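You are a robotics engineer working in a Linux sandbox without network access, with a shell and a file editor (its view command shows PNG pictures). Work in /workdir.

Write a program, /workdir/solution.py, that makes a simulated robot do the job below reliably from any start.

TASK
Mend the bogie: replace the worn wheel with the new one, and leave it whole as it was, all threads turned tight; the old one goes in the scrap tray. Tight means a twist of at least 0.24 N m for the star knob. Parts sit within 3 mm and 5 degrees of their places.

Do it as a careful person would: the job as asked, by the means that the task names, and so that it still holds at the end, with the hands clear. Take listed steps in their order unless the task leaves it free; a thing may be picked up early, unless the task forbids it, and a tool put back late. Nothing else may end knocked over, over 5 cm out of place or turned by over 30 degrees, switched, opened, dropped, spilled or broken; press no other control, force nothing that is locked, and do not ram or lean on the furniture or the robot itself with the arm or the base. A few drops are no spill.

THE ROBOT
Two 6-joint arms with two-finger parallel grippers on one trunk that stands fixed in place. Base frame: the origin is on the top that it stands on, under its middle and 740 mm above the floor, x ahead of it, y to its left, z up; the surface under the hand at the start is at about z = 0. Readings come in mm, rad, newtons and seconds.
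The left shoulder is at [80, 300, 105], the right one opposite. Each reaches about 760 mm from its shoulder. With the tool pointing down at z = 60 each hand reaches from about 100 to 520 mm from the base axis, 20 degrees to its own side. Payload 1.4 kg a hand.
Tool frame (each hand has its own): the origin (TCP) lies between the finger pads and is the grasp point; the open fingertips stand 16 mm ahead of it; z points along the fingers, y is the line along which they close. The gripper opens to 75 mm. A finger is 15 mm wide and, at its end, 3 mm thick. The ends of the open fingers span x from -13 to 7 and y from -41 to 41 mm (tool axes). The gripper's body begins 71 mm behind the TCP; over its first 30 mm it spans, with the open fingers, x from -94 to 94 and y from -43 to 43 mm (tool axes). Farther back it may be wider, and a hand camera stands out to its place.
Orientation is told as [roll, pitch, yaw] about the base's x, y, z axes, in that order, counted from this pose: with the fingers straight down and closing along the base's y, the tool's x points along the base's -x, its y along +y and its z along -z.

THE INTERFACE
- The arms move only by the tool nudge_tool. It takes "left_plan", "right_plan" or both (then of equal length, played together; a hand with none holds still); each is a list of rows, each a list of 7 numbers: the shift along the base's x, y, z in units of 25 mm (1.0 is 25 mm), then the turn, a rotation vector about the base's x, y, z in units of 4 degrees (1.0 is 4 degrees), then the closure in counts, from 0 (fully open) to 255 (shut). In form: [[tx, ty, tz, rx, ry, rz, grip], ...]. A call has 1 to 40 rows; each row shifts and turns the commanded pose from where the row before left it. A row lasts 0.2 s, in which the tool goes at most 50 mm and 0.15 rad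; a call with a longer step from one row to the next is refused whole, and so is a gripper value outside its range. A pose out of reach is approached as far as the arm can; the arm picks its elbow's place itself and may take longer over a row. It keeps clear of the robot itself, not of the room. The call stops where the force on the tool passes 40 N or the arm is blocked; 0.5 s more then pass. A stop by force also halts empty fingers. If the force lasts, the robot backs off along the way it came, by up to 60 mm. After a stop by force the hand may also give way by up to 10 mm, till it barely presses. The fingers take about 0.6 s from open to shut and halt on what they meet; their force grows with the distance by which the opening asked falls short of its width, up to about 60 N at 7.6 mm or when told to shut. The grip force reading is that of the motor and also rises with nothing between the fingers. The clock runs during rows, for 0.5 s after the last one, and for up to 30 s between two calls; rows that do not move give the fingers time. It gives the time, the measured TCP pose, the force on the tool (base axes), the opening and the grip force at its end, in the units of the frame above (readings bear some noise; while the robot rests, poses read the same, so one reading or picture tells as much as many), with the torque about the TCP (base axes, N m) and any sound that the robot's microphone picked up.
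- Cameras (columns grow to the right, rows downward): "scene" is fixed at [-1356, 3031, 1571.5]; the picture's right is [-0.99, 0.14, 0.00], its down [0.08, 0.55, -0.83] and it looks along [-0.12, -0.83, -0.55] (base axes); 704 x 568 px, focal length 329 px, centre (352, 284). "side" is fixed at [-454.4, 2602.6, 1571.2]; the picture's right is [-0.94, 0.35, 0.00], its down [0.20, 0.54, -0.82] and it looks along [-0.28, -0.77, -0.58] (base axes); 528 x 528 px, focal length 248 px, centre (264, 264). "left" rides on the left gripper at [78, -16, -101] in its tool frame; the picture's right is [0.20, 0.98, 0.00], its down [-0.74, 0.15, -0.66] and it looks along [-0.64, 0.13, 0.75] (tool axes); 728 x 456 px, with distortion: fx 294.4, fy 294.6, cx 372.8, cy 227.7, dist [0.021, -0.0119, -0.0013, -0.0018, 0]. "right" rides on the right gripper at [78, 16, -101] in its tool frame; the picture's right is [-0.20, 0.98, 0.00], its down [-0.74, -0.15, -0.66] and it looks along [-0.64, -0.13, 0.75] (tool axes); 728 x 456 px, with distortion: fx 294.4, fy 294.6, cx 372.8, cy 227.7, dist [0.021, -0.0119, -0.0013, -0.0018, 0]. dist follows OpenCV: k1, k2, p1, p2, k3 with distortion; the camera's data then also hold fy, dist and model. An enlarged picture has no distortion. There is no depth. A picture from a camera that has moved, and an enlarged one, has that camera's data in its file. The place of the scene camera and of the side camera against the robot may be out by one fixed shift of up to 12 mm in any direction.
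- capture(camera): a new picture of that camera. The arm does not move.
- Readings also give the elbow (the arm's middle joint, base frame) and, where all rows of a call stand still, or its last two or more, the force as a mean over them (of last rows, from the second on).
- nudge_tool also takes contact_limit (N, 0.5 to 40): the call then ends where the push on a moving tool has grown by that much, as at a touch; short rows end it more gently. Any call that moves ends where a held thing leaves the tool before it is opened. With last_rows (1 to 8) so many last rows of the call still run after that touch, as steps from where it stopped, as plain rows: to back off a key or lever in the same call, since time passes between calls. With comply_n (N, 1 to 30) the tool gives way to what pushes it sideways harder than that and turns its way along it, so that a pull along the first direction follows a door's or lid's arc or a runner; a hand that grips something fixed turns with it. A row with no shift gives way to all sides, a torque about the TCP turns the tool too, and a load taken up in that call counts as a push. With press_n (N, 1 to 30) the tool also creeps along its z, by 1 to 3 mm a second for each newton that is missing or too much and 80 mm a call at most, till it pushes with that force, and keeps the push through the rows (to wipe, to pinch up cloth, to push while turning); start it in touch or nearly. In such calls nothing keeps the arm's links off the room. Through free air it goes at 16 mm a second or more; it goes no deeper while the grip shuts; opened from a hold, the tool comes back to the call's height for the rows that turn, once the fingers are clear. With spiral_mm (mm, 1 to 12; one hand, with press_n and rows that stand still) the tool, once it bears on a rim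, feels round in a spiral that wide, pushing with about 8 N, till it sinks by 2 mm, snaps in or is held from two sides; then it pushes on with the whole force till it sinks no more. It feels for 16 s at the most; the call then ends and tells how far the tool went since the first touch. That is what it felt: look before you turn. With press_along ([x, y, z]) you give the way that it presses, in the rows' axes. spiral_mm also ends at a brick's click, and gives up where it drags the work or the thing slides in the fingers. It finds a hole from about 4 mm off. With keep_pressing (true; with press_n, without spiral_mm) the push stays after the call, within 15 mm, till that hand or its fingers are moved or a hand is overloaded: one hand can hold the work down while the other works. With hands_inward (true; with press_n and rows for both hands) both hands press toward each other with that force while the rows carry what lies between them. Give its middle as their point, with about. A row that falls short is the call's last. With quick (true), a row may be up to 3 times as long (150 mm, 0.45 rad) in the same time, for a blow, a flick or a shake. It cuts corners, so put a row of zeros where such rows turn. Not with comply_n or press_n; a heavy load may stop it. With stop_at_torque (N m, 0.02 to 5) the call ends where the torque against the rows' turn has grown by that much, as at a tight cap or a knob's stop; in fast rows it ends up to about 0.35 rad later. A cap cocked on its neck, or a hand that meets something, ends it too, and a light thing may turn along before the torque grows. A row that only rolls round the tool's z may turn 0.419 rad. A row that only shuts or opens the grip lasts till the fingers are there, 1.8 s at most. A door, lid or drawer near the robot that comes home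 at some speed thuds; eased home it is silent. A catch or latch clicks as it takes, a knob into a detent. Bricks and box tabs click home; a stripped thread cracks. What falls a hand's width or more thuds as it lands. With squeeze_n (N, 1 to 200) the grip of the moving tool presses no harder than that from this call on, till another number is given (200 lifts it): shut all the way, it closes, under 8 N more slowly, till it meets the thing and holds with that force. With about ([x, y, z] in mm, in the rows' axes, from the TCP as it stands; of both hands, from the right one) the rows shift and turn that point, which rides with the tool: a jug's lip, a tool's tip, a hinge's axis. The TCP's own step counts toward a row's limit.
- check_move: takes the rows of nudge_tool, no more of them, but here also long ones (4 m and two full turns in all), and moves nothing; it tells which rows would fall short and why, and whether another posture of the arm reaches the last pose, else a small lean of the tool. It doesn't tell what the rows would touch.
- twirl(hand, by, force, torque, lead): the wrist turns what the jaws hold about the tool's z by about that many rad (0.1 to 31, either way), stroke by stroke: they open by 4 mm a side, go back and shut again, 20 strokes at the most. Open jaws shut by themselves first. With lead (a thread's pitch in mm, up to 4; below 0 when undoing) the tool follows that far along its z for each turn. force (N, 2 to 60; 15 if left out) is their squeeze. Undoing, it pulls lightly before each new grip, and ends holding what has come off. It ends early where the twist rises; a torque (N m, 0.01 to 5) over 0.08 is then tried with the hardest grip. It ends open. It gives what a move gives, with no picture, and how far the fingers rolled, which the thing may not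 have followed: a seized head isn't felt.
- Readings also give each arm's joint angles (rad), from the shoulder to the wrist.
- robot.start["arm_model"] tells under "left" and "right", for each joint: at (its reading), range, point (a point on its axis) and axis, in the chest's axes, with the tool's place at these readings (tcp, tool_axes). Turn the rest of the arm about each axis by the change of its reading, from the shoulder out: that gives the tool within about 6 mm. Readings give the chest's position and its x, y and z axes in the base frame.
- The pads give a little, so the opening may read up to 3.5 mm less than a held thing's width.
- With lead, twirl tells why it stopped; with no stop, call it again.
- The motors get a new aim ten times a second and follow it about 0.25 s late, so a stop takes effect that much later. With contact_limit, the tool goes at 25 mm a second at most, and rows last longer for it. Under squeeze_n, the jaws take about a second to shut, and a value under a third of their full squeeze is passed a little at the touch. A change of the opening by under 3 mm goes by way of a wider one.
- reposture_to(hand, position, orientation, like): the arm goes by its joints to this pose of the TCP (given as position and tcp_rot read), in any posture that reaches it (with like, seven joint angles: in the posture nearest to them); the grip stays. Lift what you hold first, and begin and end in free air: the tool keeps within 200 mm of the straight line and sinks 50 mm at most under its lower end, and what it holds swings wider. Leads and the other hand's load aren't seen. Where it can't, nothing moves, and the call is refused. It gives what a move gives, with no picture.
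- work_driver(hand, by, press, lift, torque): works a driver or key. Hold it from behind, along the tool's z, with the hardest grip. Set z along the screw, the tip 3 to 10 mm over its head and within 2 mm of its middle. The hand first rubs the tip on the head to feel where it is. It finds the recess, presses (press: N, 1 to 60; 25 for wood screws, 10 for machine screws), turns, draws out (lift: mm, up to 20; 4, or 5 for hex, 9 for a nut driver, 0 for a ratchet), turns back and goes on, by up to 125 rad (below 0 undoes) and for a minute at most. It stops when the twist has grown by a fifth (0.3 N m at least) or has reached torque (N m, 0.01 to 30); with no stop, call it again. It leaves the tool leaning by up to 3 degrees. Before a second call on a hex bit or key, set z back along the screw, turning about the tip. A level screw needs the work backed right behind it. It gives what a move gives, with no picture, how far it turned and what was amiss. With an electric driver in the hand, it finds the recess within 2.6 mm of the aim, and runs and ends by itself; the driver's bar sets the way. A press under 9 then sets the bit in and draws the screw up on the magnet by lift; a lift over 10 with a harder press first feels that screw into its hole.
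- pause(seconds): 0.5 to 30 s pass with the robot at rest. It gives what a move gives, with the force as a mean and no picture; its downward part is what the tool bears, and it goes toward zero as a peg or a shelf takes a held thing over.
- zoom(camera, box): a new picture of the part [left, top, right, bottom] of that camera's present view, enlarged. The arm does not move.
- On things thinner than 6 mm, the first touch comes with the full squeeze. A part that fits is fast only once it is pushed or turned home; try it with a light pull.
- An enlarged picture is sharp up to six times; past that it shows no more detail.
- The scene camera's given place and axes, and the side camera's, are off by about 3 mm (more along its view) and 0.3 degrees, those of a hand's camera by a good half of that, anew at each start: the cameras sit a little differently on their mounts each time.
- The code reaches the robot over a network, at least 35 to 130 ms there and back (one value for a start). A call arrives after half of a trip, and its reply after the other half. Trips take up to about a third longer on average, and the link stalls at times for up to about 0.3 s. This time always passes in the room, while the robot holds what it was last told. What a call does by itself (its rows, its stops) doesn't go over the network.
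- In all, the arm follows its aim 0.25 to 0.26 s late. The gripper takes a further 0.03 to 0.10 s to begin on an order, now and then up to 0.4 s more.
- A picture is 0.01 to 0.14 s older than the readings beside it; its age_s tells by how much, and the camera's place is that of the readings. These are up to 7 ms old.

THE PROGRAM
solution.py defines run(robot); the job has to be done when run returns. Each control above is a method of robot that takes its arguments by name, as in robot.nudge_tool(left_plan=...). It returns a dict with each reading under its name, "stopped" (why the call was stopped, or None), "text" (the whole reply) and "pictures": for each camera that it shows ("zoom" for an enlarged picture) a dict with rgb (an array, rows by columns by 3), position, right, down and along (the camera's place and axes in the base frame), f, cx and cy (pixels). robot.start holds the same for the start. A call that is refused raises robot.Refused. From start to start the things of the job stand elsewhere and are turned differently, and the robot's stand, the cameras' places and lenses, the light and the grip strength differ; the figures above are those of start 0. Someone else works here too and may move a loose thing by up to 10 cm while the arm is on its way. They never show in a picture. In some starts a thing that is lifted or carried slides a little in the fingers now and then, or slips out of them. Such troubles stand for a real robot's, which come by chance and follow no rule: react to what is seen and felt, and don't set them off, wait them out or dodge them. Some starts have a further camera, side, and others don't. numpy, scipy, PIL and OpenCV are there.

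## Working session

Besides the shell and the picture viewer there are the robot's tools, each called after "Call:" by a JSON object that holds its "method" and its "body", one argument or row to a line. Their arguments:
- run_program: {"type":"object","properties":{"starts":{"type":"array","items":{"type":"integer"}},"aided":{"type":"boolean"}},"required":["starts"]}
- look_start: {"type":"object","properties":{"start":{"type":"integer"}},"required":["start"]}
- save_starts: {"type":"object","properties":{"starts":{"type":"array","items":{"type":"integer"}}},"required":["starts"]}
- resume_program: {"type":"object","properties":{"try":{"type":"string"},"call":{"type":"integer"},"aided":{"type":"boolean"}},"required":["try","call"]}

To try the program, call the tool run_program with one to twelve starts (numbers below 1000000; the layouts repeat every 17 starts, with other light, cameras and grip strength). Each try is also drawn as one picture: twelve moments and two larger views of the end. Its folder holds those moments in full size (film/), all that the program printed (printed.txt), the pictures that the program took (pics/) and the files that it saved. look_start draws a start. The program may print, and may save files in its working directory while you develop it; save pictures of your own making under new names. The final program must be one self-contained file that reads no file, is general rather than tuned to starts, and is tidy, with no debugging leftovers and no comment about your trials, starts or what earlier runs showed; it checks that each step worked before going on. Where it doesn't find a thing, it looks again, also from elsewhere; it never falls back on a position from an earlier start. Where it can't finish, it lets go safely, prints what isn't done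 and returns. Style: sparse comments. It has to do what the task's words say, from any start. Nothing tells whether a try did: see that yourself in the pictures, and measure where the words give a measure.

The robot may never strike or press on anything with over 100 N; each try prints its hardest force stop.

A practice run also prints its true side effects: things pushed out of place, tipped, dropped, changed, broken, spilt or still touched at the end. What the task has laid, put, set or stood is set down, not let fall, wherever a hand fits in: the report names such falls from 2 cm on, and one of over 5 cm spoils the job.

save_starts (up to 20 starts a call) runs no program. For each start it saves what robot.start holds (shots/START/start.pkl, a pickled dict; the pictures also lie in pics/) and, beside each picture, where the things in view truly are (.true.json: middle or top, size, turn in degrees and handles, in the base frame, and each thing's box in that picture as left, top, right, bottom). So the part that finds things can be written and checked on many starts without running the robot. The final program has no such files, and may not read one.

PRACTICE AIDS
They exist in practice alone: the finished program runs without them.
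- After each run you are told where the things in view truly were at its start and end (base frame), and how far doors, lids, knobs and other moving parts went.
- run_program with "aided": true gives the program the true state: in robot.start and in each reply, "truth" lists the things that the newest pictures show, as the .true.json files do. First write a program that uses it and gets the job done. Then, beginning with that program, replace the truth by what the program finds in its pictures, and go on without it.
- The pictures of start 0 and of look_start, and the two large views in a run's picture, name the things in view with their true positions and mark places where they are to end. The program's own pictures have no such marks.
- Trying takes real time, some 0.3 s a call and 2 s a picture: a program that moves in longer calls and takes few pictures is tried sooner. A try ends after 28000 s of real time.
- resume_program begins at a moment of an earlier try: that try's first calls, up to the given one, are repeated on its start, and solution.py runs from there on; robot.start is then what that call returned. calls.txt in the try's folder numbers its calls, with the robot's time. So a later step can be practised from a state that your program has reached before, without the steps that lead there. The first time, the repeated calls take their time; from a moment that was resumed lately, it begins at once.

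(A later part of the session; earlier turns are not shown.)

```bash
cd /workdir; cat src/e_job.py | head -520
```

```text
# ---------------------------------------------------------------- the job

NEAR_FINGERS, FINGERTIPS = [130, 0, 610, 300], [250, 130, 490, 280]
PITCH, THREAD, MOST_TURN, LOBE_TURNS = 1.25, 7.5, 20 * np.pi, (0, 0.35, -0.35)
TIGHT = 0.6  # N m as read, which leaves room for the wrist's friction over the 0.24 N m asked


class Part(Body):
    """A loose thing. A grip is the pads' height over its foot, the axis they close along, and the width there.

    The first grip is the one for working with it, the others are for picking it up after a fall."""

    def __init__(self, name, solids, seat=None, grips=((0, 0, 0),), two_faced=False):
        super().__init__(solids, seat)
        self.name, self.seat, self.grips, self.two_faced = name, seat, grips, two_faced
        self.grip, _, self.width = grips[0]
        self.points = np.vstack([s.edges[::4, :3] for s in solids] + [s.corners.mean(0) * (1, 1, 0) for s in solids])
        self.size = np.ptp(self.points, axis=0)
        self.round = self.size[0] < 2 * self.size[1]
        self.fallen, self.missed, self.lean, self.free_thread = False, [], 0.0, 0.0

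    @property
    def middle(self):
        return apply(self.pose, UP * self.size / 2)

    def foot(self, place):
        return apply(place, self.points)[:, 2].min()

    @property
    def ground(self):
        """The table's height, as told by the part if it lies there."""
        foot = self.foot(self.pose)
        return foot if foot < 8 else 0.0

    def across(self, tool):
        """The width between the pads, with the tool at this pose."""
        local = inv(self.pose) @ tool
        return min((norm(apply(local, PADS) - UP * height) - 100 * abs(local[axis, 1]), width)
                   for height, axis, width in self.grips)[1]

    def on_stud(self):
        return (self.seat is not None and norm(self.xy - self.seat[:2, 3]) < 4
                and self.pose[2, 3] < STUD_TOP - 2 and tilt_of(self.pose) < 0.2)

    def over_seat(self):
        return self.pose[2, 3] - self.seat[2, 3]

    def resting(self, xy, axes):
        """The pose on the table, turned like this, with the middle over a point."""
        return pose((*(xy[:2] - axes[:2, 2] * self.size[2] / 2), -(self.points @ axes[2]).min()), axes)

    def attitudes(self, yaw):
        """The ways in which it may lie."""
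        if not self.fallen:
            tips = [np.eye(3)]
        elif self.round:
            tips = rot([rot(UP * k * np.pi / 3) @ (tilt, 0, 0) for k in range(6) for tilt in (0.6, np.pi / 2)]
                       + [(0, 0, 0), (np.pi, 0, 0)])
        else:
            tips = [rot((0, pitch, 0)) @ rot((k * np.pi / 2, 0, 0)) for k in range(4) for pitch in (0, 0.3, -0.3)]
        return rot(UP * yaw) @ tips

    def above(self, tool, gap):
        """The tool's pose, raised till the fingertips are this far over the part."""
        return raised(tool, self.corners()[:, 2].max() + gap - apply(tool, UP * 16)[2])


class Job:
    def __init__(self, robot):
        self.arms = [Arm(robot, "left"), Arm(robot, "right")]
        self.fixed, self.parts = [], []
        self.trunk = Body(robot_shape(), np.eye(4))
        self.cells = np.mgrid[-100:800:10, -700:700:10, 0:1].reshape(3, -1).T.astype(float)
        self.bare = np.zeros(len(self.cells), bool)

    def things(self, but=None):
        return self.fixed + [part for part in self.parts if part is not but and part.pose is not None]

    # ------------------------------------------------------------ seeing

    def look(self, arm, box=None):
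        """Takes a picture, and corrects the arm by where the bogie's frame is in it."""
        arm.residue = np.zeros(6)
        view, origin = arm.picture(box), pose(arm.tool[:3, 3])
        bogie, others = joined(self.fixed, origin), self.things()[len(self.fixed):]
        reaches = (12, 6, 4, 2.5) if arm.calibrated else (30, 20, 12, 6, 3)
        if track(view, bogie, others + [view.hand], arm.uncertainty()[1], reaches) > 0.5:
            arm.correct(origin @ inv(bogie.pose) @ arm.tool, bogie.spread)
            arm.locate(view).anchored = True
        if arm.held:
            arm.held.pose = arm.tool @ arm.hold
        if arm.calibrated or view.anchored:
            pixels, bodies = view.project(self.cells), self.things() + [view.hand, self.trunk]
            seen = view.shows(pixels)
            seen[seen] = cast(bodies, view.camera[:3, 3], view.rays(pixels[seen]))[3] < 0
            self.bare[seen] = view.chance(pixels[seen], MAT) > 0.5
        return view

    def confirm(self, arm, part, spread, box=NEAR_FINGERS):
        """Moves a part to where a new picture shows it, if that is near where it is thought to be."""
        view = self.look(arm, box)
        turns = LOBE_TURNS if part in self.knobs and not arm.held else (0,)
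        body, score = best_fit(view, [Body(part.solids, part.pose @ flat(0, 0, 0, turn)) for turn in turns],
                               self.things(part) + [view.hand], spread, (24, 12, 6, 4, 2.5))
        edge_on = abs(unit(view.camera[:3, 3] - part.pose[:3, 3]) @ part.pose[:3, 2]) < 0.55
        if score < (0.18 if edge_on else 0.35):
            return False
        part.pose = body.pose
        return True

    def landed(self, part, place, way):
        """Where a part comes to rest on the table or on another thing, coming along a way from above."""
        points, things = apply(place, part.points), self.things(part)
        shifts = [way * (z - points[:, 2].min()) / way[2] for z in range(80, -1, -4)]
        free = [clearance(points + shift, things) > -2 for shift in shifts[1:]]
        return shifted(place, shifts[(free + [False]).index(False)])

    def find(self, view, part, near=None):
        """Looks for a part all over a picture, or near a point in it."""
        def supported(place):
            return -14 < part.foot(place) < 10 or -5 < clearance(apply(place, part.points), self.things(part)) < 6

        others, places, last_yaw = self.things(part) + [view.hand, self.trunk], [], 0.0
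        if part.pose is not None and part.seat is not None:
            last_yaw = yaw_of(part.pose)
            places = [part.pose, flat(*part.seat[:3, 3] + UP * THREAD * (part in self.knobs), last_yaw)]
        height, lengths = 0.6 * part.size[2], (0.5 * part.size[0], 2.4 * part.size[0])
        for middle, yaw in footprints(view, part.solids[0].colour, height, lengths, others):
            if near is None or norm(middle - near[:2]) < 60 + near[2]:
                for axes in part.attitudes(last_yaw + wrap(yaw - last_yaw, np.pi)):
                    place = part.resting(middle, axes)
                    higher = self.landed(part, place, np.r_[middle, height] - view.camera[:3, 3])
                    places += [place, higher] if higher[2, 3] > place[2, 3] + 6 else [place]
        spread = doubt(12, 12, 12, 0.2, 0.2, 0.3) if part.fallen else doubt(20, 20, 6, 0.02, 0.02, 0.4)
        guesses = [Body(part.solids, place) for place in places]
        body, score = best_fit(view, guesses, others, spread, (20, 12, 6, 4, 2.5), supported)
        if body and part in self.knobs:
            sides = [np.eye(4), pose(UP * 22.6, FINGERS_DOWN)][:1 + part.fallen]
            guesses = [Body(part.solids, body.pose @ side @ flat(0, 0, 0, turn)) for side in sides for turn in LOBE_TURNS]
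            body, score = best_fit(view, guesses, others, spread, (5, 4, 2.5), supported)
        if score < 0.45:
            return False
        sight = body.pose[:3, 3] - view.camera[:3, 3]
        part.pose = shifted(body.pose, sight / sight[2] * max(0, -part.foot(body.pose)))
        if part.two_faced and part.pose[2, 2] < 0:
            part.pose = part.pose @ pose(UP * part.size, FINGERS_DOWN)
        return True

    def examine(self, arm, part):
        """Tells whether a look from close by shows how a fallen part lies."""
        bearing = arm.bearing(part.middle)
        for spin in (0, 1.2, -1.2):
            target = part.above(arm.outward(bearing, np.clip(arm.reach(part.middle) + 25, 150, 450), 0, spin), 50)
            target = raised(target, self.headroom(arm, target, 0))
            if arm.clears_robot(*self.way(arm, target)):
                self.travel(arm, target)
                if self.find(self.look(arm), part, part.middle):
                    part.fallen = False
                    return True
        return False

    def lookouts(self, arm):
        """Poses near the shoulder from which the hand's camera sees the table."""
        bearings = np.array([-0.2, -1.0, -1.6, 0.6]) * np.sign(arm.shoulder[1])
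        return ([arm.leaned(arm.outward(b, 194, 230), 0.4) for b in bearings]
                + [arm.outward(b, 160, 150) for b in bearings[[3, 0, 1, 2]]])

    def over_bogie(self, arm):
        middle = self.fixed[0].xy
        reach = min(arm.reach(middle) - 10, 340)
        return [arm.outward(arm.bearing(middle) - 0.12 * spin, reach, 130, spin) for spin in (0, 1.2, -1.2)]

    def retire(self, arm):
        rest = arm.outward(0.5 * np.sign(arm.shoulder[1]), 170, 145)
        if arm.calibrated and norm(between(arm.tool, rest)[:3]) > 25:
            self.travel(arm, rest)

    def make_room(self, arm):
        for other in self.arms:
            if other is not arm:
                self.retire(other)

    def ready(self, arm):
        """Gets the other arm out of the way, and calibrates this one if it is new to the work."""
        self.make_room(arm)
        if not arm.calibrated:
            self.unfold(arm)
            self.calibrate(arm)

    def calibrate(self, arm):
        """Learns an arm's flaws from three close views of the bogie, and gives these."""
        views = []
        for target in self.over_bogie(arm):
            self.travel(arm, target)
            views.append(self.look(arm))
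        arm.calibrated = True
        if not any(view.anchored for view in views):
            raise Failed(f"the {arm.side} hand doesn't see the bogie")
        return views

    def unfold(self, arm):
        """Draws the hand in from its start, and learns from the fingertips how its camera sits."""
        arm.move(arm.outward(0, 180, 155))
        for bearing in (0.6, -1.2, 0):
            arm.move(arm.outward(bearing * np.sign(arm.shoulder[1]), 170, 155))
            view = arm.picture(FINGERTIPS)
            if track(view, view.hand, [], doubt(1.6, 1.6, 1.6, 0.003, 0.003, 0.003), (24, 16, 8, 4, 2.5)) > 0.55:
                arm.mount = inv(view.hand.pose) @ view.camera
                return

    def find_bogie(self):
        arm = self.arm
        self.unfold(arm)
        for target in self.lookouts(arm):
            arm.move(target)
            body, score = find_bogie(arm.picture())
            if score > 0.45:
                break
        else:
            raise Lost("the bogie isn't to be found")
        # The readings err mostly by a turn about the TCP, so the bogie is levelled about that point.
        level = shifted(arm.tool, (0, 0, 0), np.cross(body.pose[:3, 2], UP)) @ inv(arm.tool) @ body.pose
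        B = flat(*level[:2, 3], 0, yaw_of(level))
        arm.correct(B @ inv(body.pose) @ arm.tool, doubt(4, 4, 4, 0.015, 0.015, 0.015))
        self.fixed = [Body(body.solids, B)]
        side = worn_side(self.calibrate(arm), B)
        self.fixed = [Body(frame_shape(), B), Body(wheel_shape(ORANGE), B @ flat(-side * STUD_X, 0, WHEEL_SEAT))]
        axle = B @ flat(side * STUD_X, 0, WHEEL_SEAT)
        self.worn = Part("worn wheel", wheel_shape(BROWN), axle, [(16, 0, 52)], two_faced=True)
        self.new = Part("new wheel", wheel_shape(ORANGE), axle, [(16, 0, 52)], two_faced=True)
        self.guard = Part("guard", guard_shape(), B @ flat(0, 0, GUARD_SEAT),
                          [(21, 0, 32), (21, 1, 14), (7, 1, 26), (13, 2, 26)])
        self.knobs = [Part(name, knob_shape(), B @ flat(s * STUD_X, 0, KNOB_SEAT), [(12, 0, 34), (7, 0, 34)])
                      for name, s in (("right knob", 1), ("left knob", -1))]
        self.tray = Part("scrap tray", tray_shape())
        self.new.pose = None
        self.parts = [self.worn, self.new, self.guard, self.tray] + self.knobs
        # The leaflet stands behind the bogie, so an arm that would come from there stays at rest.
        self.arms = [one for one in self.arms if one is arm or apply(inv(B), np.r_[one.shoulder, 0])[1] < 200]
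        self.trunk.pose = arm.base

    def search(self, *parts):
        """Looks for parts from where the hand is, then from all round, with each hand, and at last lying anyhow."""
        missing = list(parts)
        for arm in self.arms + [self.arm]:
            self.ready(arm)
            for target in [None] + self.over_bogie(arm)[:1] + self.lookouts(arm) + self.over_bogie(arm)[1:]:
                if target is not None:
                    self.travel(arm, target)
                view = self.look(arm)
                missing = [part for part in missing
                           if not self.find(view, part) or part.fallen and not self.examine(arm, part)]
                if not missing:
                    return self.ready(self.arm)
            for part in missing:
                part.fallen = part is not self.tray
        raise Lost(f"the {missing[0].name} isn't to be found")

    def check_hold(self, arm):
        if abs(arm.width - arm.held.across(arm.tool)) > 6:
            part, arm.held = arm.held, None
            part.pose, part.fallen = self.landed(part, part.pose, -UP), True
            raise Failed(f"the {part.name} isn't in the fingers")

    def inspect_hold(self, arm):
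        """Measures how the part lies in the fingers, and tells whether it is seen there."""
        self.check_hold(arm)
        seen = self.confirm(arm, arm.held, doubt(4, 4, 4, 0.08, 0.08, 0.2))
        arm.hold = inv(arm.tool) @ arm.held.pose
        return seen

    # ------------------------------------------------------------ moving things

    def headroom(self, arm, tool, floor):
        """How much higher than at this pose the hand and its load pass over all things."""
        points, things, rise = apply(tool, hand_points(arm.width)), self.things(arm.held), 0
        if arm.held:
            points = np.vstack([points, apply(tool @ arm.hold, arm.held.points)])
        while points[:, 2].min() + rise < floor or clearance(points + UP * rise, things) < (11 if arm.held else 17):
            rise += 3
        return rise

    def way(self, arm, target):
        """Poses that lead to a target over all things between. A load stays as low as it can."""
        poses = [arm.tool] + [arm.truly(q)[0] for q in arm.route([target], 20, 0.3)]
        floor = (39 if arm.held else 105) * (norm(between(arm.tool, target) * (1, 1, 0, 0, 0, 80)) > 40)
        heights, rises = np.array([(T[2, 3], self.headroom(arm, T, floor)) for T in poses]).T
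        needed = maximum_filter1d((heights + rises) * (rises > 0), 3)
        needed = np.minimum(np.maximum.accumulate(needed), np.maximum.accumulate(needed[::-1])[::-1])
        poses = list(map(raised, poses, np.maximum(needed - heights, 0)))
        return poses[:1] + poses + poses[-1:] + [target]

    def travel(self, arm, target):
        arrived = arm.move(*self.way(arm, target), quick=arm.held is None)
        if arm.held:
            self.check_hold(arm)
        if not arrived:
            raise Failed("the arm was stopped on its way")

    def easiest(self, arm, choices, part):
        """Of (cost, pose) choices for the tool, the cheapest that is in reach and keeps the hand and the arm clear."""
        things, rated = self.things(part) + [self.trunk], []
        lowest = -4 if arm.held else part.ground + 2
        for cost, target in choices:
            points = apply(target, hand_points(part.across(arm.tool if arm.held else target) + 14))
            gap = clearance(points, things) if points[:, 2].min() > lowest else 0
            if gap > 0:
                rated.append((cost + 8 * max(0, 14 - gap), target))
        for _, target in sorted(rated, key=lambda choice: choice[0]):
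            if arm.posture(target, lean=0.04) is not None:
                if arm.clears_robot(*self.way(arm, raised(target, 25)), target):
                    return target
        raise Failed(f"the {arm.side} hand can't get to where the {part.name} is or has to go")

    def grasp(self, arm, part, least_lean=0.0):
        """The best pose from which an arm can take a part: as square to it as the table and its neighbours allow."""
        upright, bearing, choices = tilt_of(part.pose) < 0.15, arm.bearing(part.middle), []
        axes = rot(UP * yaw_of(part.pose)) if upright else part.pose[:3, :3]
        if part.round:
            level = rot(UP * bearing)[:, 1] if abs(axes[2, 2]) > 0.99 else unit(np.cross(UP, axes[:, 2]))
            axes = np.c_[level, np.cross(axes[:, 2], level), axes[:, 2]]
        tilts = [(slant, 0) for slant in np.arange(-8, 9) / 10] + [(0, least_lean + k / 10) for k in range(4 * upright)]
        for rank, (height, axis, width) in enumerate(part.grips):
            hand = hand_points(width + 14)
            for turn, (slant, lean) in product(np.arange(0, 20, 1 if part.round else 10) * np.pi / 10, tilts):
                y = rot(axes[:, axis - 1] * turn) @ axes[:, axis]
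                if abs(y[2]) > 0.6:
                    continue
                z = unit(y * y[2] - UP)
                R = np.c_[np.cross(y, z), y, z] @ rot((0, slant, 0))
                T = arm.leaned(pose(apply(part.pose, UP * height) - R @ PADS, R), lean)
                T = raised(T, np.clip(part.ground + 3 - apply(T, hand)[:, 2].min(), 0, 8))
                if R[2, 2] < -0.65 and clearance(apply(T, hand), [part]) > 1:
                    skew = np.arccos(np.clip(-T[:3, 2] @ axes[:, 2], -1, 1))
                    cost = 400 * (rank > 0) + 300 * abs(skew - least_lean) + 100 * abs(y[2]) + 100 * (lean < least_lean)
                    cost += abs(wrap(yaw_of(T) - bearing)) * (10 + 200 * lean)
                    cost += 150 * sum(norm(between(T, missed)[3:]) < 0.35 for missed in part.missed)
                    if axis:
                        cost += 900 * abs(T[:3, 2] @ axes[:, 0])
                    elif not part.round:
                        # From the side that lets it go back the same way round.
                        cost += 80 * abs(wrap(yaw_of(part.seat) + turn - np.pi / 2 - self.arm.bearing(part.seat[:3, 3])))
                    choices.append((cost, T))
        return self.easiest(arm, choices, part)

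    def lean_for(self, arm, part, place):
        """How far the fingers must lean to bring a part to a place."""
        for lean in np.arange(0, 1, 0.1):
            spins = (0, 1.6) if lean == 0 else (0,)
            poses = [fingers_down(place[:2], place[2] + part.grip + PADS[2], arm.bearing(place) + spin) for spin in spins]
            if any(arm.posture(arm.leaned(T, lean)) is not None for T in poses):
                return lean
        raise Failed(f"the place for the {part.name} is out of reach")

    def approach(self, part):
        """Brings the better placed hand just over a part. Gives that hand, unless the part has been moved."""
        before = part.pose
        arms = [arm for arm in self.arms if arm is self.arm or arm.reach(part.xy) < 430 and not part.on_stud()]
        if self.arm.reach(part.xy) > max(400, self.arms[-1].reach(part.xy)) and not part.on_stud():
            arms = self.arms[::-1]
        for arm in arms:
            try:
                self.make_room(arm)
                grasp = self.grasp(arm, part)
                break
            except Failed:
                if arm is arms[-1]:
                    raise
        self.ready(arm)
        self.travel(arm, part.above(grasp, 22))
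        if not self.confirm(arm, part, doubt(8, 8, 7, 0.03, 0.03, 0.3)):
            return self.search(part)
        return arm if norm(between(before, part.pose)[:3]) < 15 else None

    def reach_down(self, arm, part, grasp, *way, **options):
        """Brings the fingers down on both sides of a part, as wide open as the room allows."""
        across = part.across(grasp)
        room = clearance(apply(grasp, hand_points(across + 14)), self.things(part))
        opening = min(across + np.clip(room + 7, 13, 22), WIDE_OPEN)
        arm.move(*way, raised(grasp, 10), grasp, opening=opening, **options)
        for _ in range(3):
            if norm(between(grasp, arm.tool) * (1, 1, 1, 30, 30, 30)) < 7.5 and arm.settle(grasp):
                return
            arm.move(part.above(arm.tool, 9), part.above(grasp, 9))
            arm.settle(part.above(grasp, 9))
            arm.move(grasp, stride=5)
        part.missed.append(grasp)
        raise Failed(f"the fingers don't get round the {part.name}")

    def pick(self, arm, part, lean=0.0):
        grasp = self.grasp(arm, part, lean)
        self.reach_down(arm, part, grasp, *self.way(arm, part.above(grasp, 18))[1:-1])
        arm.follow([arm.q], opening=0, touching=True)
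        if not self.lift(arm, part) and tilt_of(part.pose) > 0.15:
            arm.move(grasp, stride=5, touching=True)
            self.release(arm)
            part.fallen, part.missed = True, part.missed + [grasp]
            raise Failed(f"the {part.name} has turned in the fingers")
        part.missed = []

    def lift(self, arm, part):
        """Lifts what the fingers have shut on clear of the table or its stud; lets go of what doesn't come."""
        arm.held, arm.hold = part, inv(arm.tool) @ part.pose
        self.check_hold(arm)
        rise = max(self.headroom(arm, arm.tool, 14), (STUD_TOP + 12 - part.pose[2, 3]) * part.on_stud())
        target = raised(arm.tool, rise)
        arm.move(target, stride=8, touching=True)
        if target[2, 3] - arm.tool[2, 3] > 9:
            arm.held = None
            raise Failed(f"the {part.name} doesn't come free")
        return self.inspect_hold(arm)

    def release(self, arm):
        """Opens, rises, and tells whether the part is seen to have stayed."""
        part, arm.held = arm.held, None
        arm.move(raised(arm.tool, max(30, STUD_TOP + 28 - arm.tool[2, 3] if part.on_stud() else 0)),
                 stride=15, opening=part.across(arm.tool) + 14)
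        return self.confirm(arm, part, doubt(4, 4, 3, 0.03, 0.03, 0.2))

    def set_down(self, arm, target):
        part, place = arm.held, target @ arm.hold
        self.travel(arm, raised(target, 14))
        self.inspect_hold(arm)
        target = shifted(target, place[:3, 3] - (target @ arm.hold)[:3, 3])
        arm.move(raised(target, -3), stride=5, touching=True)
        if arm.tool[2, 3] - target[2, 3] > 11:
            self.bare[norm(self.cells - place[:3, 3]) < 40] = False
            raise Failed(f"the {part.name} doesn't come down")
        if not self.release(arm) or tilt_of(part.pose) > 0.15:
            part.fallen = True
            if not self.examine(arm, part):
                self.search(part)

    def stances(self, arm):
        """The held part's attitudes, as nearly upright as the table lets the hand bring it, with their costs."""
        def cost(axes):
            return 300 * tilt_of(axes) + 900 * abs(axes[2, 0]) * (not arm.held.round)

        held, found = FINGERS_DOWN @ arm.hold[:3, :3], []
        for limit in (0.65, 0.8):
            if tilt_of(held) < limit + 0.04:
                return found + [(0, rot(UP * yaw_of(arm.held.pose)))]
            best = min(rot(circle(limit, 0, 72)) @ held, key=cost)
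            found.append((cost(best), best))
        return found

    def free_spot(self, arm):
        """A pose that sets the held part on bare mat, with room around it and well within the working arm's reach."""
        part, choices, stances = arm.held, [], self.stances(arm)
        things = self.things(part) + [self.trunk]
        spots = self.cells[self.bare & (apply(inv(self.fixed[0].pose), self.cells)[:, 1] < 0)]
        costs = 0.8 * norm(spots[:, :2] - part.xy) + np.maximum(0, 200 - norm(spots))
        for one in {arm, self.arm}:
            reach = one.reach(spots)
            costs += 2.5 * np.abs(reach - np.clip(reach, 200 if part.round else 250, 340)) + 20 * np.maximum(0, 185 - reach)
        for i in np.argsort(costs):
            covered = self.cells[~self.bare & (norm(self.cells - spots[i]) < 100)]
            for (cost, axes), turn in product(stances, np.arange(12) * np.pi / 6):
                place = part.resting(spots[i], rot(UP * turn) @ axes)
                target = place @ inv(arm.hold)
                spin = abs(wrap(yaw_of(target) - arm.bearing(spots[i])))
                if spin < 2 and not np.all(np.abs(apply(inv(place), covered)) < part.size / 2 + 10, axis=1).any():
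                    room = clearance(apply(place, part.points), things)
                    if room > 25:
                        choices.append((costs[i] + cost + 15 * spin + 4 * max(0, 40 - room), target))
            if len(choices) > 800:
                break
        return self.easiest(arm, choices, part)

    # ------------------------------------------------------------ the knobs' threads

    def on_knob(self, knob, spin, lift=0.0):
        xy = knob.seat[:2, 3]
        upright = fingers_down(xy, knob.pose[2, 3] + knob.grip + lift, self.arm.bearing(xy)) @ pose(-PADS)
        return flat(*xy, 0, spin) @ flat(*-xy) @ self.arm.leaned(upright, knob.lean)

    def spin(self, knob):
        return wrap(yaw_of(self.arm.tool) - self.arm.bearing(knob.xy))

    def stroke(self, knob, sense):
        """Picks the lean at which the hand can swing round a knob, and gives the ends of that swing.

        It begins where the fingers come down clear of the guard's grip block."""
        spins, block = sense * np.linspace(-2.3, 2.3, 93), Body(self.guard.solids[1:2], self.guard.seat)
        hand = hand_points(knob.width + 13)
        for knob.lean in np.arange(0, 0.4, 0.04):
            reached = np.array([self.arm.posture(self.on_knob(knob, spin, 25)) is not None for spin in spins])
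            if reached[np.abs(spins) < 1.2].all():
                spins = spins[reached]
                gaps = [clearance(apply(self.on_knob(knob, spin, -knob.over_seat()), hand), [block]) for spin in spins]
                return spins[np.argmax(0.7 * np.minimum(gaps, 4.5) - sense * spins)], spins[-1]
        raise Failed(f"the {knob.name} is out of reach")

    def regrip(self, knob, spin):
        """Opens, swings back over the knob and comes down on it again."""
        way = [self.on_knob(knob, s, 20) for s in (self.spin(knob), spin, spin, spin)]
        self.reach_down(self.arm, knob, self.on_knob(knob, spin), *way, quick=True)

    def turn(self, knob, spin, lean_on=0.0, pull=0.0, **options):
        """Shuts on the knob and turns it along its thread, aiming lean_on mm too low, and pull mm up at the end."""
        arm, start = self.arm, self.spin(knob)
        spins = np.linspace(start, spin, int(abs(spin - start) / 0.33) + 2)[1:]
        way = [self.on_knob(knob, s, (s - start) * PITCH / (2 * np.pi) - lean_on) for s in spins]
        done = arm.move(*way, raised(way[-1], pull), opening=0 if arm.opening else None, touching=True, **options)
        if abs(arm.width - knob.width) > 6:
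            raise Failed(f"the fingers have lost the {knob.name}")
        turned = self.spin(knob) - start
        rise = turned * PITCH / (2 * np.pi)
        knob.pose = knob.pose @ flat(0, 0, np.clip(rise, -knob.over_seat(), THREAD - knob.over_seat()), turned)
        knob.free_thread += rise
        return done

    def gauge(self, knob):
        """Measures from above how high a knob stands on its stud."""
        self.travel(self.arm, self.on_knob(knob, np.clip(self.spin(knob), -1.2, 1.2), 29))
        if not self.confirm(self.arm, knob, doubt(1, 1, 4, 0.02, 0.02, 0.5)):
            raise Failed(f"the {knob.name} isn't seen on its stud")
        knob.pose = flat(*knob.seat[:2, 3], max(knob.pose[2, 3], KNOB_SEAT), yaw_of(knob.pose))
```

```bash
cd /workdir; sed -n 520,730p src/e_job.py
```

```text
        knob.pose = flat(*knob.seat[:2, 3], max(knob.pose[2, 3], KNOB_SEAT), yaw_of(knob.pose))

    def unscrew(self, knob):
        first, last = self.stroke(knob, 1)
        self.gauge(knob)
        for _ in np.arange(0, MOST_TURN, last - first):
            self.regrip(knob, first)
            before = self.arm.tool[2, 3]
            self.turn(knob, last, pull=11, quick=True)
            rise = self.arm.tool[2, 3] - before
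            if rise > 5.5:
                knob.pose = raised(knob.pose, rise - 1)
                return self.lift(self.arm, knob)
        raise Failed(f"the {knob.name} doesn't come off")

    def tighten(self, knob):
        """Runs a knob down, fast only where its thread is known to be free, then twists it tight in small steps."""
        arm = self.arm
        self.fit(knob)
        first, last = self.stroke(knob, -1)
        self.gauge(knob)
        for _ in np.arange(0, MOST_TURN, first - last):
            self.regrip(knob, first)
            self.turn(knob, last, lean_on=1.5, quick=bool(knob.free_thread > 1.2), stop_at_torque=0.25)
            while arm.torque[2] < TIGHT and self.spin(knob) > last + 0.2:
                here, ahead = (arm.route([self.on_knob(knob, self.spin(knob) - by)])[-1] for by in (0, 0.1))
                if not arm.send([arm.aim + ahead - here]):
                    raise Failed(f"the hand was stopped on the {knob.name}")
            if arm.torque[2] >= TIGHT:
                # The fingers open under the twist, so that nothing turns the knob back.
                arm.send([arm.aim] * 2, opening=knob.width + 14)
                arm.move(raised(arm.tool, 29))
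                self.gauge(knob)
                if knob.over_seat() > 2:
                    raise Failed(f"the {knob.name} binds before it is home")
                return
        raise Failed(f"the {knob.name} doesn't come tight")

    # ------------------------------------------------------------ the steps

    def take(self, part, lean=0.0):
        """Gets a part squarely into the working hand, first bringing it over or standing it up if need be."""
        if part in self.knobs and part.on_stud():
            return self.unscrew(part)
        for _ in range(9):
            arm = self.approach(part)
            if arm:
                self.pick(arm, part, lean * (arm is self.arm))
                slant = tilt_of(FINGERS_DOWN @ arm.hold[:3, :3])
                if arm is self.arm and -0.15 < slant - lean < 0.25 and part.across(arm.tool) == part.width:
                    return
                self.set_down(arm, self.free_spot(arm))
        raise Failed(f"the {part.name} can't be taken squarely")

    def lay_aside(self, part):
        if part.pose[2, 3] > 10 or clearance(apply(part.pose, part.points), self.fixed) < 5:
            self.take(part)
            self.set_down(self.arm, self.free_spot(self.arm))

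    def in_tray(self, part):
        x, y, z = apply(inv(self.tray.pose), part.middle)
        return max(abs(x), abs(y)) < 50 and z < 35

    def scrap(self, part):
        arm, tray = self.arm, self.tray
        if self.in_tray(part):
            return
        self.take(part, self.lean_for(arm, part, np.r_[tray.xy + 20 * unit(arm.shoulder - tray.xy), 10]))
        for _ in range(4):
            swing, before = arm.bearing(tray.xy) - yaw_of(arm.tool), tray.pose
            target = self.easiest(arm, [(np.hypot(x, y) + 15 * abs(spin),
                                         flat(*apply(tray.pose, (x, y, 4)), yaw_of(part.pose) + swing + spin) @ inv(arm.hold))
                                        for x in (-26, -13, 0, 13, 26) for y in (-26, -13, 0, 13, 26)
                                        for spin in np.linspace(-1.6, 1.6, 9)], part)
            self.travel(arm, raised(target, 45))
            if not self.confirm(arm, tray, doubt(12, 12, 6, 0.02, 0.02, 0.1), None):
                self.search(tray)
            elif norm(between(before, tray.pose)[:3]) < 5:
                self.set_down(arm, target)
                break
        if arm.held or not self.in_tray(part):
            raise Failed(f"the {part.name} isn't in the tray")

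    def line_up(self, part, rim, tolerance):
        """Trims the hand till a picture shows that a dip of the shoulder will bring the part to this pose."""
        arm, seen = self.arm, False
        for _ in range(25):
            point = arm.hold[:3, 3]
            height = part.pose[2, 3] - rim[2, 3]
            miss = between(arm.truly(arm.dipped(point, height))[0] @ arm.hold, rim)[[0, 1, 5]] * (1, 1, not part.round)
            size = max(norm(miss[:2]), abs(miss[2]) * 70)
            if size > 4 or not 1 < height < 8.5:
                arm.move(raised(rim, 4.5) @ inv(arm.hold))
            elif size > tolerance + 0.15 * seen:
                arm.follow([arm.q + arm.by_wrist(point, *miss)])
            elif seen:
                return
            else:
                self.inspect_hold(arm)
            seen = size <= tolerance and 1 < height < 8.5

    def ease_over(self, part, rim, tolerance):
        """Gets the held part's hole past the end of a stud or axle, trying again a little aside where it sits up."""
        arm = self.arm
        arm.move(raised(rim, 4.5) @ inv(arm.hold), stride=6)
        if not self.inspect_hold(arm):
            raise Failed(f"the {part.name} isn't seen in the fingers")
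        for k in range(10):
            aside = 0.45 * np.sqrt(k) * np.array([np.cos(2.4 * k), np.sin(2.4 * k)])
            self.line_up(part, rim @ flat(*aside, 0, 0.005 * np.sin(1.3 * k)), tolerance)
            hover = arm.q
            arm.follow([arm.dipped(arm.hold[:3, 3], part.pose[2, 3] - rim[2, 3] + 7.5)], touching=True)
            self.check_hold(arm)
            if part.pose[2, 3] < rim[2, 3] - 3:
                return
            arm.follow([hover])
        raise Failed(f"the {part.name} doesn't go over its stud")

    def fit(self, part):
        """Slides a part down over its stud or studs."""
        arm = self.arm
        depth = THREAD if part in self.knobs else 0.0
        if part.on_stud() and part.over_seat() < depth + 2.5:
            return
        self.take(part)
        rim = raised(part.seat, STUD_TOP - part.seat[2, 3])
        if part.round:
            start = yaw_of(part.pose) - yaw_of(rim) + arm.bearing(rim[:3, 3]) - yaw_of(arm.tool)
            turns = [(10 * abs(spin - 0.3), start + spin) for spin in np.linspace(-2, 2, 21)]
        else:
            turns = [(0, 0), (300, np.pi)]
        choices = [(cost + 400 * lean, arm.leaned(rim @ flat(0, 0, 12, turn) @ inv(arm.hold), lean))
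                   for cost, turn in turns for lean in (0, 0.05, 0.1)]
        target = self.easiest(arm, choices, part)
        rim = flat(*rim[:3, 3], yaw_of(target @ arm.hold))
        self.travel(arm, target)
        self.ease_over(part, rim, 0.9 if part is self.new else 0.4)
        if part is self.new:
            self.ease_over(part, raised(rim, GUARD_SEAT - STUD_TOP), 0.4)
        arm.move(raised(rim, part.seat[2, 3] + depth - 3 - STUD_TOP) @ inv(arm.hold), stride=5, touching=True)
        self.check_hold(arm)
        if part.over_seat() > depth + 4:
            raise Failed(f"the {part.name} doesn't go all the way down")
        part.free_thread = depth
        if not (self.release(arm) and part.on_stud() and part.over_seat() < depth + 2.5):
            raise Failed(f"the {part.name} doesn't sit in its place")

    def clear_hand(self, arm):
        """After a mishap, sets down what a hand holds, then opens and raises it."""
        if arm.held:
            self.lift(arm, arm.held)
            self.set_down(arm, self.free_spot(arm))
        if arm.tool[2, 3] < 105 or arm.width < 25:
            arm.move(raised(arm.tool, max(0, 115 - arm.tool[2, 3])), stride=15,
                     opening=np.clip(arm.width + 14, 48, WIDE_OPEN))

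    def attempt(self, step, part):
        for tries_left in range(5, -1, -1):
            try:
                if tries_left < 5:
                    for arm in self.arms:
                        self.clear_hand(arm)
                    self.search(part)
                return step(part)
            except Failed as error:
                if not tries_left or isinstance(error, Lost):
                    raise
                print(f"Trying again: {error}.")

    def steps(self):
        return ([(self.lay_aside, part, f"take off the {part.name}") for part in self.knobs + [self.guard]]
                + [(self.scrap, self.worn, "put the worn wheel in the scrap tray")]
                + [(self.fit, part, f"fit the {part.name}") for part in [self.new, self.guard] + self.knobs[::-1]]
                + [(self.tighten, knob, f"screw the {knob.name} tight") for knob in self.knobs])

    def leave(self):
        """Ends with both hands empty and away from the work."""
        for arm in self.arms:
            for tries_left in range(2, -1, -1):
                try:
                    if arm.held and not tries_left:
                        drop = arm.held.pose[2, 3] - self.landed(arm.held, arm.held.pose, -UP)[2, 3]
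                        arm.move(raised(arm.tool, -max(drop, 0)), stride=5, touching=True)
                        self.release(arm)
                    self.clear_hand(arm)
                    self.retire(arm)
                    break
                except Failed as error:
                    print(f"While clearing the {arm.side} hand: {error}.")


def run(robot):
    job, steps = Job(robot), []
    try:
        job.find_bogie()
        steps = job.steps()
        job.search(job.new, job.tray)
        while steps:
            job.attempt(*steps[0][:2])
            steps.pop(0)
        print("Done: the new wheel is in, both knobs are tight and the worn wheel is in the scrap tray.")
    except (Failed, robot.Refused) as error:
        print(f"Stopped: {error}. Not done:", "; ".join(words for _, _, words in steps) or "the whole job")
    job.leave()
```

```bash
cd /workdir; cat src/a_base.py src/d_arm.py
```

```text
"""Replace the worn wheel of the shuttle bogie."""
from functools import lru_cache
from itertools import product

import cv2
import numpy as np
from scipy.ndimage import maximum_filter1d
from scipy.spatial import ConvexHull
from scipy.spatial.transform import Rotation

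UP = np.array([0.0, 0.0, 1.0])
FINGERS_DOWN = np.diag([-1.0, 1.0, -1.0])


class Failed(Exception):
    """A step that could not be done."""


class Lost(Failed):
    """A thing that no look has found."""


def rot(vector):
    return Rotation.from_rotvec(vector).as_matrix()


def unrot(matrix):
    return Rotation.from_matrix(matrix).as_rotvec()


def pose(position=(0, 0, 0), axes=None):
    T = np.eye(4)
    T[:3, 3] = position
    if axes is not None:
        T[:3, :3] = axes
    return T


def flat(x, y, z=0.0, yaw=0.0):
    return pose((x, y, z), rot(UP * yaw))


def fingers_down(xy, z, yaw):
    return pose((*xy, z), rot(UP * yaw) @ FINGERS_DOWN)


def inv(T):
    return pose(-T[:3, :3].T @ T[:3, 3], T[:3, :3].T)


def apply(T, points):
    return np.asarray(points, float) @ T[:3, :3].T + T[:3, 3]


def shifted(T, shift, turn=(0, 0, 0)):
    return pose(T[:3, 3] + shift, rot(turn) @ T[:3, :3])


def raised(T, by):
    return shifted(T, UP * by)


def between(A, B):
    """The shift and turn that lead from pose A to pose B."""
    return np.r_[B[:3, 3] - A[:3, 3], unrot(B[:3, :3] @ A[:3, :3].T)]


def yaw_of(T):
    return np.arctan2(-T[0, 1], T[1, 1])


def tilt_of(T):
    return np.arccos(np.clip(T[2, 2], -1, 1))


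def wrap(angle, period=2 * np.pi):
    return (angle + period / 2) % period - period / 2


def norm(v):
    return np.linalg.norm(v, axis=-1)


def unit(v):
    return v / (norm(v)[..., None] + 1e-12)


def doubt(*spreads):
    return np.diag(np.square(np.array(spreads, float)))


# ---------------------------------------------------------------- the arms

JOINTS = [0, 1, 3, 4, 5, 6]
MARGINS = np.array([[0.04, 0.04, 0.5, 0.04, 0.04, 0.14], [-0.04, -0.04, -0.04, -0.07, -0.04, -0.14]])
# How far each joint trails its aim by friction and sags by weight, in rad; the second at a lever of 300 mm.
LAG, SAG = np.array([[6.5, 20.5, 18, 17.5, 12, 14.5], [0, 2, 4, 0, 0, 0]]) / 1000
CAMERA_MOUNTS = {"left": pose((77.7, -16.0, -100.4), rot((-0.5996, -0.4882, 1.3041))),
                 "right": pose((77.7, 16.0, -100.4), rot((-0.5151, -0.6325, 1.6901)))}
WIDE_OPEN = 75.0
PADS, WRIST = np.array([[-2.0, 0.0, 10.0], [0.0, 0.0, -130.0]])


def row(step, closure):
    return np.r_[step[:3] / 25, np.degrees(step[3:]) / 4].round(5).tolist() + [closure]


class Arm:
    """One arm. It takes and gives true poses: its readings, corrected by what its camera has seen."""

    def __init__(self, robot, side):
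        self.robot, self.side = robot, side
        model = {key: np.array(value) for key, value in robot.start["arm_model"][side].items()}
        chest = pose(robot.start["chest position"], np.array(robot.start["chest axes"]).T)
        self.rest, self.limits = model["at"][JOINTS], model["range"][JOINTS].T + MARGINS
        self.points = apply(chest, model["point"][JOINTS])
        self.axes = unit(model["axis"][JOINTS] @ chest[:3, :3].T)
        self.home = chest @ pose(model["tcp"], rot(unrot(model["tool_axes"].T)))
        self.mount, self.opening = CAMERA_MOUNTS[side], WIDE_OPEN
        self.calibrated, self.held, self.hold = False, None, np.eye(4)
        # A Kalman filter's state: the joints' offsets, their backlash, and the shift of the shoulder.
        self.flaws = np.zeros(15)
        self.doubt = doubt(0.05, 0.02, 0.02, 0.05, 0.03, 0.05, *[0.003] * 6, 20, 20, 8)
        self.residue, self.heading = np.zeros(6), np.zeros(6)
        self.note(robot.start)
        self.aim, self.moves_since_stop = self.q.copy(), np.full(6, np.inf)

    def forward(self, q):
        """The tool's pose at these joint angles, and its Jacobian."""
        T, axes, points = np.eye(4), np.zeros((6, 3)), np.zeros((6, 3))
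        for i, R in enumerate(rot(self.axes * (q - self.rest)[:, None])):
            axes[i], points[i] = T[:3, :3] @ self.axes[i], apply(T, self.points[i])
            T = T @ pose(self.points[i] - R @ self.points[i], R)
        T = T @ self.home
        return T, np.vstack([np.cross(axes, T[:3, 3] - points).T, axes.T])

    def truly(self, q):
        T, J = self.forward(q + self.flaws[:6] + self.flaws[6:12] * self.heading)
        return shifted(T, self.flaws[12:] + self.residue[:3], self.residue[3:]), J

    @property
    def tool(self):
        return self.truly(self.q)[0]

    def uncertainty(self):
        """How the flaws move the tool, and the covariance of its pose."""
        J = self.truly(self.q)[1]
        H = np.hstack([J, J * self.heading, np.eye(6, 3)])
        return H, H @ self.doubt @ H.T + doubt(0.9, 0.9, 0.9, 0.005, 0.005, 0.005)

    def correct(self, tool, covariance):
        """Learns from the pose at which a picture shows the tool to be."""
        self.residue = np.zeros(6)
        H, expected = self.uncertainty()
        gain = self.doubt @ H.T @ np.linalg.inv(expected)
        self.flaws = self.flaws + gain @ between(self.tool, tool)
        self.doubt = self.doubt - gain @ (expected - covariance) @ gain.T + doubt(*[3e-4] * 6, *[0] * 6, *[0.1] * 3)
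        self.residue = between(self.tool, tool)

    def solve(self, target, q, model=None, lever=200):
        """Joint angles for a pose, and how far they fall short of it, with a rad counted as lever mm."""
        weights = np.array([1, 1, 1, lever, lever, lever])
        for _ in range(20):
            T, J = (model or self.truly)(q)
            miss, J = between(T, target) * weights, J * weights[:, None]
            if norm(miss) < 0.05:
                break
            if not model:
                J = J * np.where(J.T @ miss > 0, q < self.limits[1], q > self.limits[0])
            step = np.linalg.solve(J.T @ J + 25 * np.eye(6), J.T @ miss)
            q = q + step * 0.5 / max(np.abs(step).max(), 0.5)
            q = q if model else np.clip(q, *self.limits)
        return q, norm(miss)

    @property
    def base(self):
        """The pose of the robot's base frame."""
        R = rot(self.axes[0] * self.flaws[0])
        return pose(self.flaws[12:] + self.points[0] - R @ self.points[0], R)

    @property
    def shoulder(self):
        return apply(self.base, self.points[0])[:2]

    def bearing(self, point):
        x, y = np.asarray(point)[:2] - self.shoulder
        return np.arctan2(y, x)

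    def reach(self, point):
        return norm(np.asarray(point)[..., :2] - self.shoulder)

    def outward(self, bearing, reach, z, spin=0.0):
        return fingers_down(self.shoulder + reach * np.array([np.cos(bearing), np.sin(bearing)]), z, bearing + spin)

    def leaned(self, target, angle):
        """The pose with the fingers tipped away from the shoulder, about their pads."""
        bearing = self.bearing(target[:3, 3])
        R = rot(angle * np.array([np.sin(bearing), -np.cos(bearing), 0])) @ target[:3, :3]
        return pose(apply(target, PADS) - R @ PADS, R)

    def posture(self, target, lean=0.0):
        """Joint angles that reach a pose, leaning no more than the reach demands, or None."""
        bearing = self.bearing(target[:3, 3])
        seed = self.rest.copy()
        seed[[0, 5]] = self.axes[0, 2] * bearing, np.clip(wrap(yaw_of(target) - bearing), -1.9, 1.9)
        best, low, high = None, 0.0, lean
        for attempt in range(9):
            angle = (low, high)[attempt] if attempt < 2 else (low + high) / 2
            q, miss = self.solve(self.leaned(target, angle), seed)
            if miss < 0.3:
                best, high, seed = q, angle, q
            else:
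                low = angle
            if high - low < 0.004:
                break
        return best

    def note(self, reply):
        def read(name):
            return np.array(reply[f"{self.side}_{name}"], float)

        reading = pose(read("position"), Rotation.from_euler("xyz", read("tcp_rot")).as_matrix() @ FINGERS_DOWN)
        self.q = self.solve(reading, read("joint angles")[JOINTS], self.forward)[0]
        self.width, self.force, self.torque = float(read("width")), read("ft_force"), read("ft_torque")

    def send(self, aims, opening=None, **options):
        """Plays joint aims as rows, with a new opening from the second on. Tells whether all of them ran."""
        rows, last = [], self.forward(self.aim)[0]
        for q in aims:
            T = self.forward(q)[0]
            step, last = between(last, T), T
            parts = int(max(norm(step[:3]) / 48, norm(step[3:]) / (0.44 if options.get("quick") else 0.145))) + 1
            rows += [row(step / parts, round(255 * (1 - self.opening / WIDE_OPEN)))] * parts
            self.opening = self.opening if opening is None else opening
        self.aim = aims[-1].copy()
        for first in range(0, len(rows), 40):
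            reply = self.robot.nudge_tool(**{f"{self.side}_plan": rows[first:first + 40]}, **options)
            self.note(reply)
            if reply["stopped"] or "out of reach" in reply["text"] or "would meet" in reply["text"]:
                self.aim, self.moves_since_stop = self.q.copy(), np.zeros(6)
                return False
        return True

    def ahead(self, q, lead):
        """The aim at which the joints come to rest at q, after moving in these directions."""
        lever = self.reach(apply(self.truly(q)[0], WRIST)) - 20
        return q + (lead * LAG - SAG) * (1, lever / 300, 1, 1, 1, 1)

    def follow(self, path, opening=None, touching=False, **options):
        """Sets the fingers, then goes through joint angles. The arm is slackened before the fingers open."""
        aims = [] if opening is None else [self.ahead(self.q, 0) if opening else self.aim] * 2
        lead, heading, before = np.zeros(6), self.heading, self.q
        for last, q in zip([before] + path, path):
            lead = np.clip(lead + (q - last) / 0.002, -1, 1)
            heading = np.where(np.abs(lead) > 0.9, lead, heading)
            goal = q + self.flaws[6:12] * (self.heading - heading)
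            aims.append(self.ahead(goal, lead))
        done = self.send(aims, opening, **options)
        play = np.clip(self.heading + (self.q - before) / np.maximum(-self.flaws[6:12], 0.001), -1, 1)
        self.heading = heading if len(path) > 1 else play
        if self.held:
            self.held.pose = self.tool @ self.hold
        if done and not touching:
            self.learn(np.abs(lead) > 0.9, np.abs(self.q - before), self.q - goal)
        return done

    def learn(self, driven, moved, miss):
        """The commanded pose isn't read, and jumps at a stop: it is averaged from where the last moves ended."""
        telling = driven & (moved > 0.01) | (np.abs(miss) > 0.025) & (self.moves_since_stop < 3)
        stuck = driven & ~telling & (moved < 0.5 * np.abs(miss))
        self.moves_since_stop += telling
        self.aim += telling * miss / np.clip(self.moves_since_stop, 1, 5) + stuck * np.clip(miss / 2, -0.003, 0.003)

    def route(self, targets, stride=35.0, swing=0.13):
        """Joint angles through poses, straight but for skirting the shoulder, in steps of stride mm or swing rad."""
        path = [self.q]
        for target in targets:
            start, goal = path[-1], self.posture(target, lean=0.4)
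            if goal is None:
                goal, miss = self.solve(target, start, lever=40)
                if miss > 30:
                    raise Failed("a place is out of the arm's reach")
            here, there = (self.truly(q)[0][:3, 3] for q in (start, goal))
            nearest = min(self.reach(here), self.reach(there), 200)
            count = int(max(norm(there - here) / stride, np.abs(goal - start).max() / swing)) + 1
            for share in np.arange(1, count) / count:
                q, point = start + share * (goal - start), here + share * (there - here)
                point[:2] = self.shoulder + max(self.reach(point), nearest) * unit(point[:2] - self.shoulder)
                straight, miss = self.solve(pose(point, self.truly(q)[0][:3, :3]), q)
                path.append(straight if miss < 10 else q)
            path.append(goal)
        return path[1:-1] + [0.25 * path[-2] + 0.75 * path[-1], path[-1]]

    def clears_robot(self, *targets):
        """Whether the way through these poses, and a margin round its end, keeps the arm off the robot itself."""
        forearm = np.linspace(self.shoulder, apply(targets[-1], WRIST)[:2], 20)
        if norm(forearm - self.base[:2, 3]).min() < 100:
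            return False
        poses = [self.forward(q)[0] for q in [self.aim] + self.route(targets, 80, 0.8)[-36:]]
        poses += [shifted(poses[-1], rot(UP * angle) @ (8, 0, -4)) for angle in np.arange(4) * np.pi / 2]
        rows = [row(between(a, b), 0) for a, b in zip(poses, poses[1:])]
        return "would meet" not in self.robot.check_move(**{f"{self.side}_plan": rows})["text"]

    def move(self, *targets, stride=35.0, **options):
        return self.follow(self.route(targets, stride, 0.36 if options.get("quick") else 0.13), **options)

    def by_wrist(self, point, x, y, yaw):
        """The change of the wrist's joints, which stick least, that shifts a point of the tool and turns about it."""
        tool, J = self.truly(self.q)
        J = J[:, 3:]
        J[:3] += np.cross(J[3:].T, tool[:3, :3] @ point).T
        return np.r_[0, 0, 0, np.linalg.solve(J[[0, 1, 5]], (x, y, yaw))]

    def dipped(self, point, by):
        """Joint angles that lower a point of the tool by the shoulder alone, so that no other joint slips."""
        tool, J = self.truly(self.q)
        rate = J[2, 1] + np.cross(J[3:, 1], tool[:3, :3] @ point)[2]
        return self.q - np.eye(6)[1] * by / rate

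    def settle(self, target):
        """Works off what friction has left of the way, and tells whether the pads are there."""
        target = self.truly(self.route([target])[-1])[0]
        for _ in range(4):
            miss, turn = apply(target, PADS) - apply(self.tool, PADS), between(self.tool, target)[3:]
            if abs(miss[2]) > 3.5 or norm(miss[:2]) > 4 or norm(turn * (1, 1, 0.2)) > 0.035:
                self.move(target)
            elif norm(miss[:2]) > 2.5 or abs(turn[2]) > 0.04:
                self.follow([self.q + self.by_wrist(PADS, *miss[:2], turn[2])])
            else:
                return True
        return False

    def picture(self, box=None):
        if box is None:
            view = View(self.robot.capture(camera=self.side)["pictures"][self.side])
        else:
            view = View(self.robot.zoom(camera=self.side, box=box)["pictures"]["zoom"])
        return self.locate(view)

    def locate(self, view):
        view.camera, view.hand = self.tool @ self.mount, Body(hand_shape(self.width), self.tool)
        return view
```

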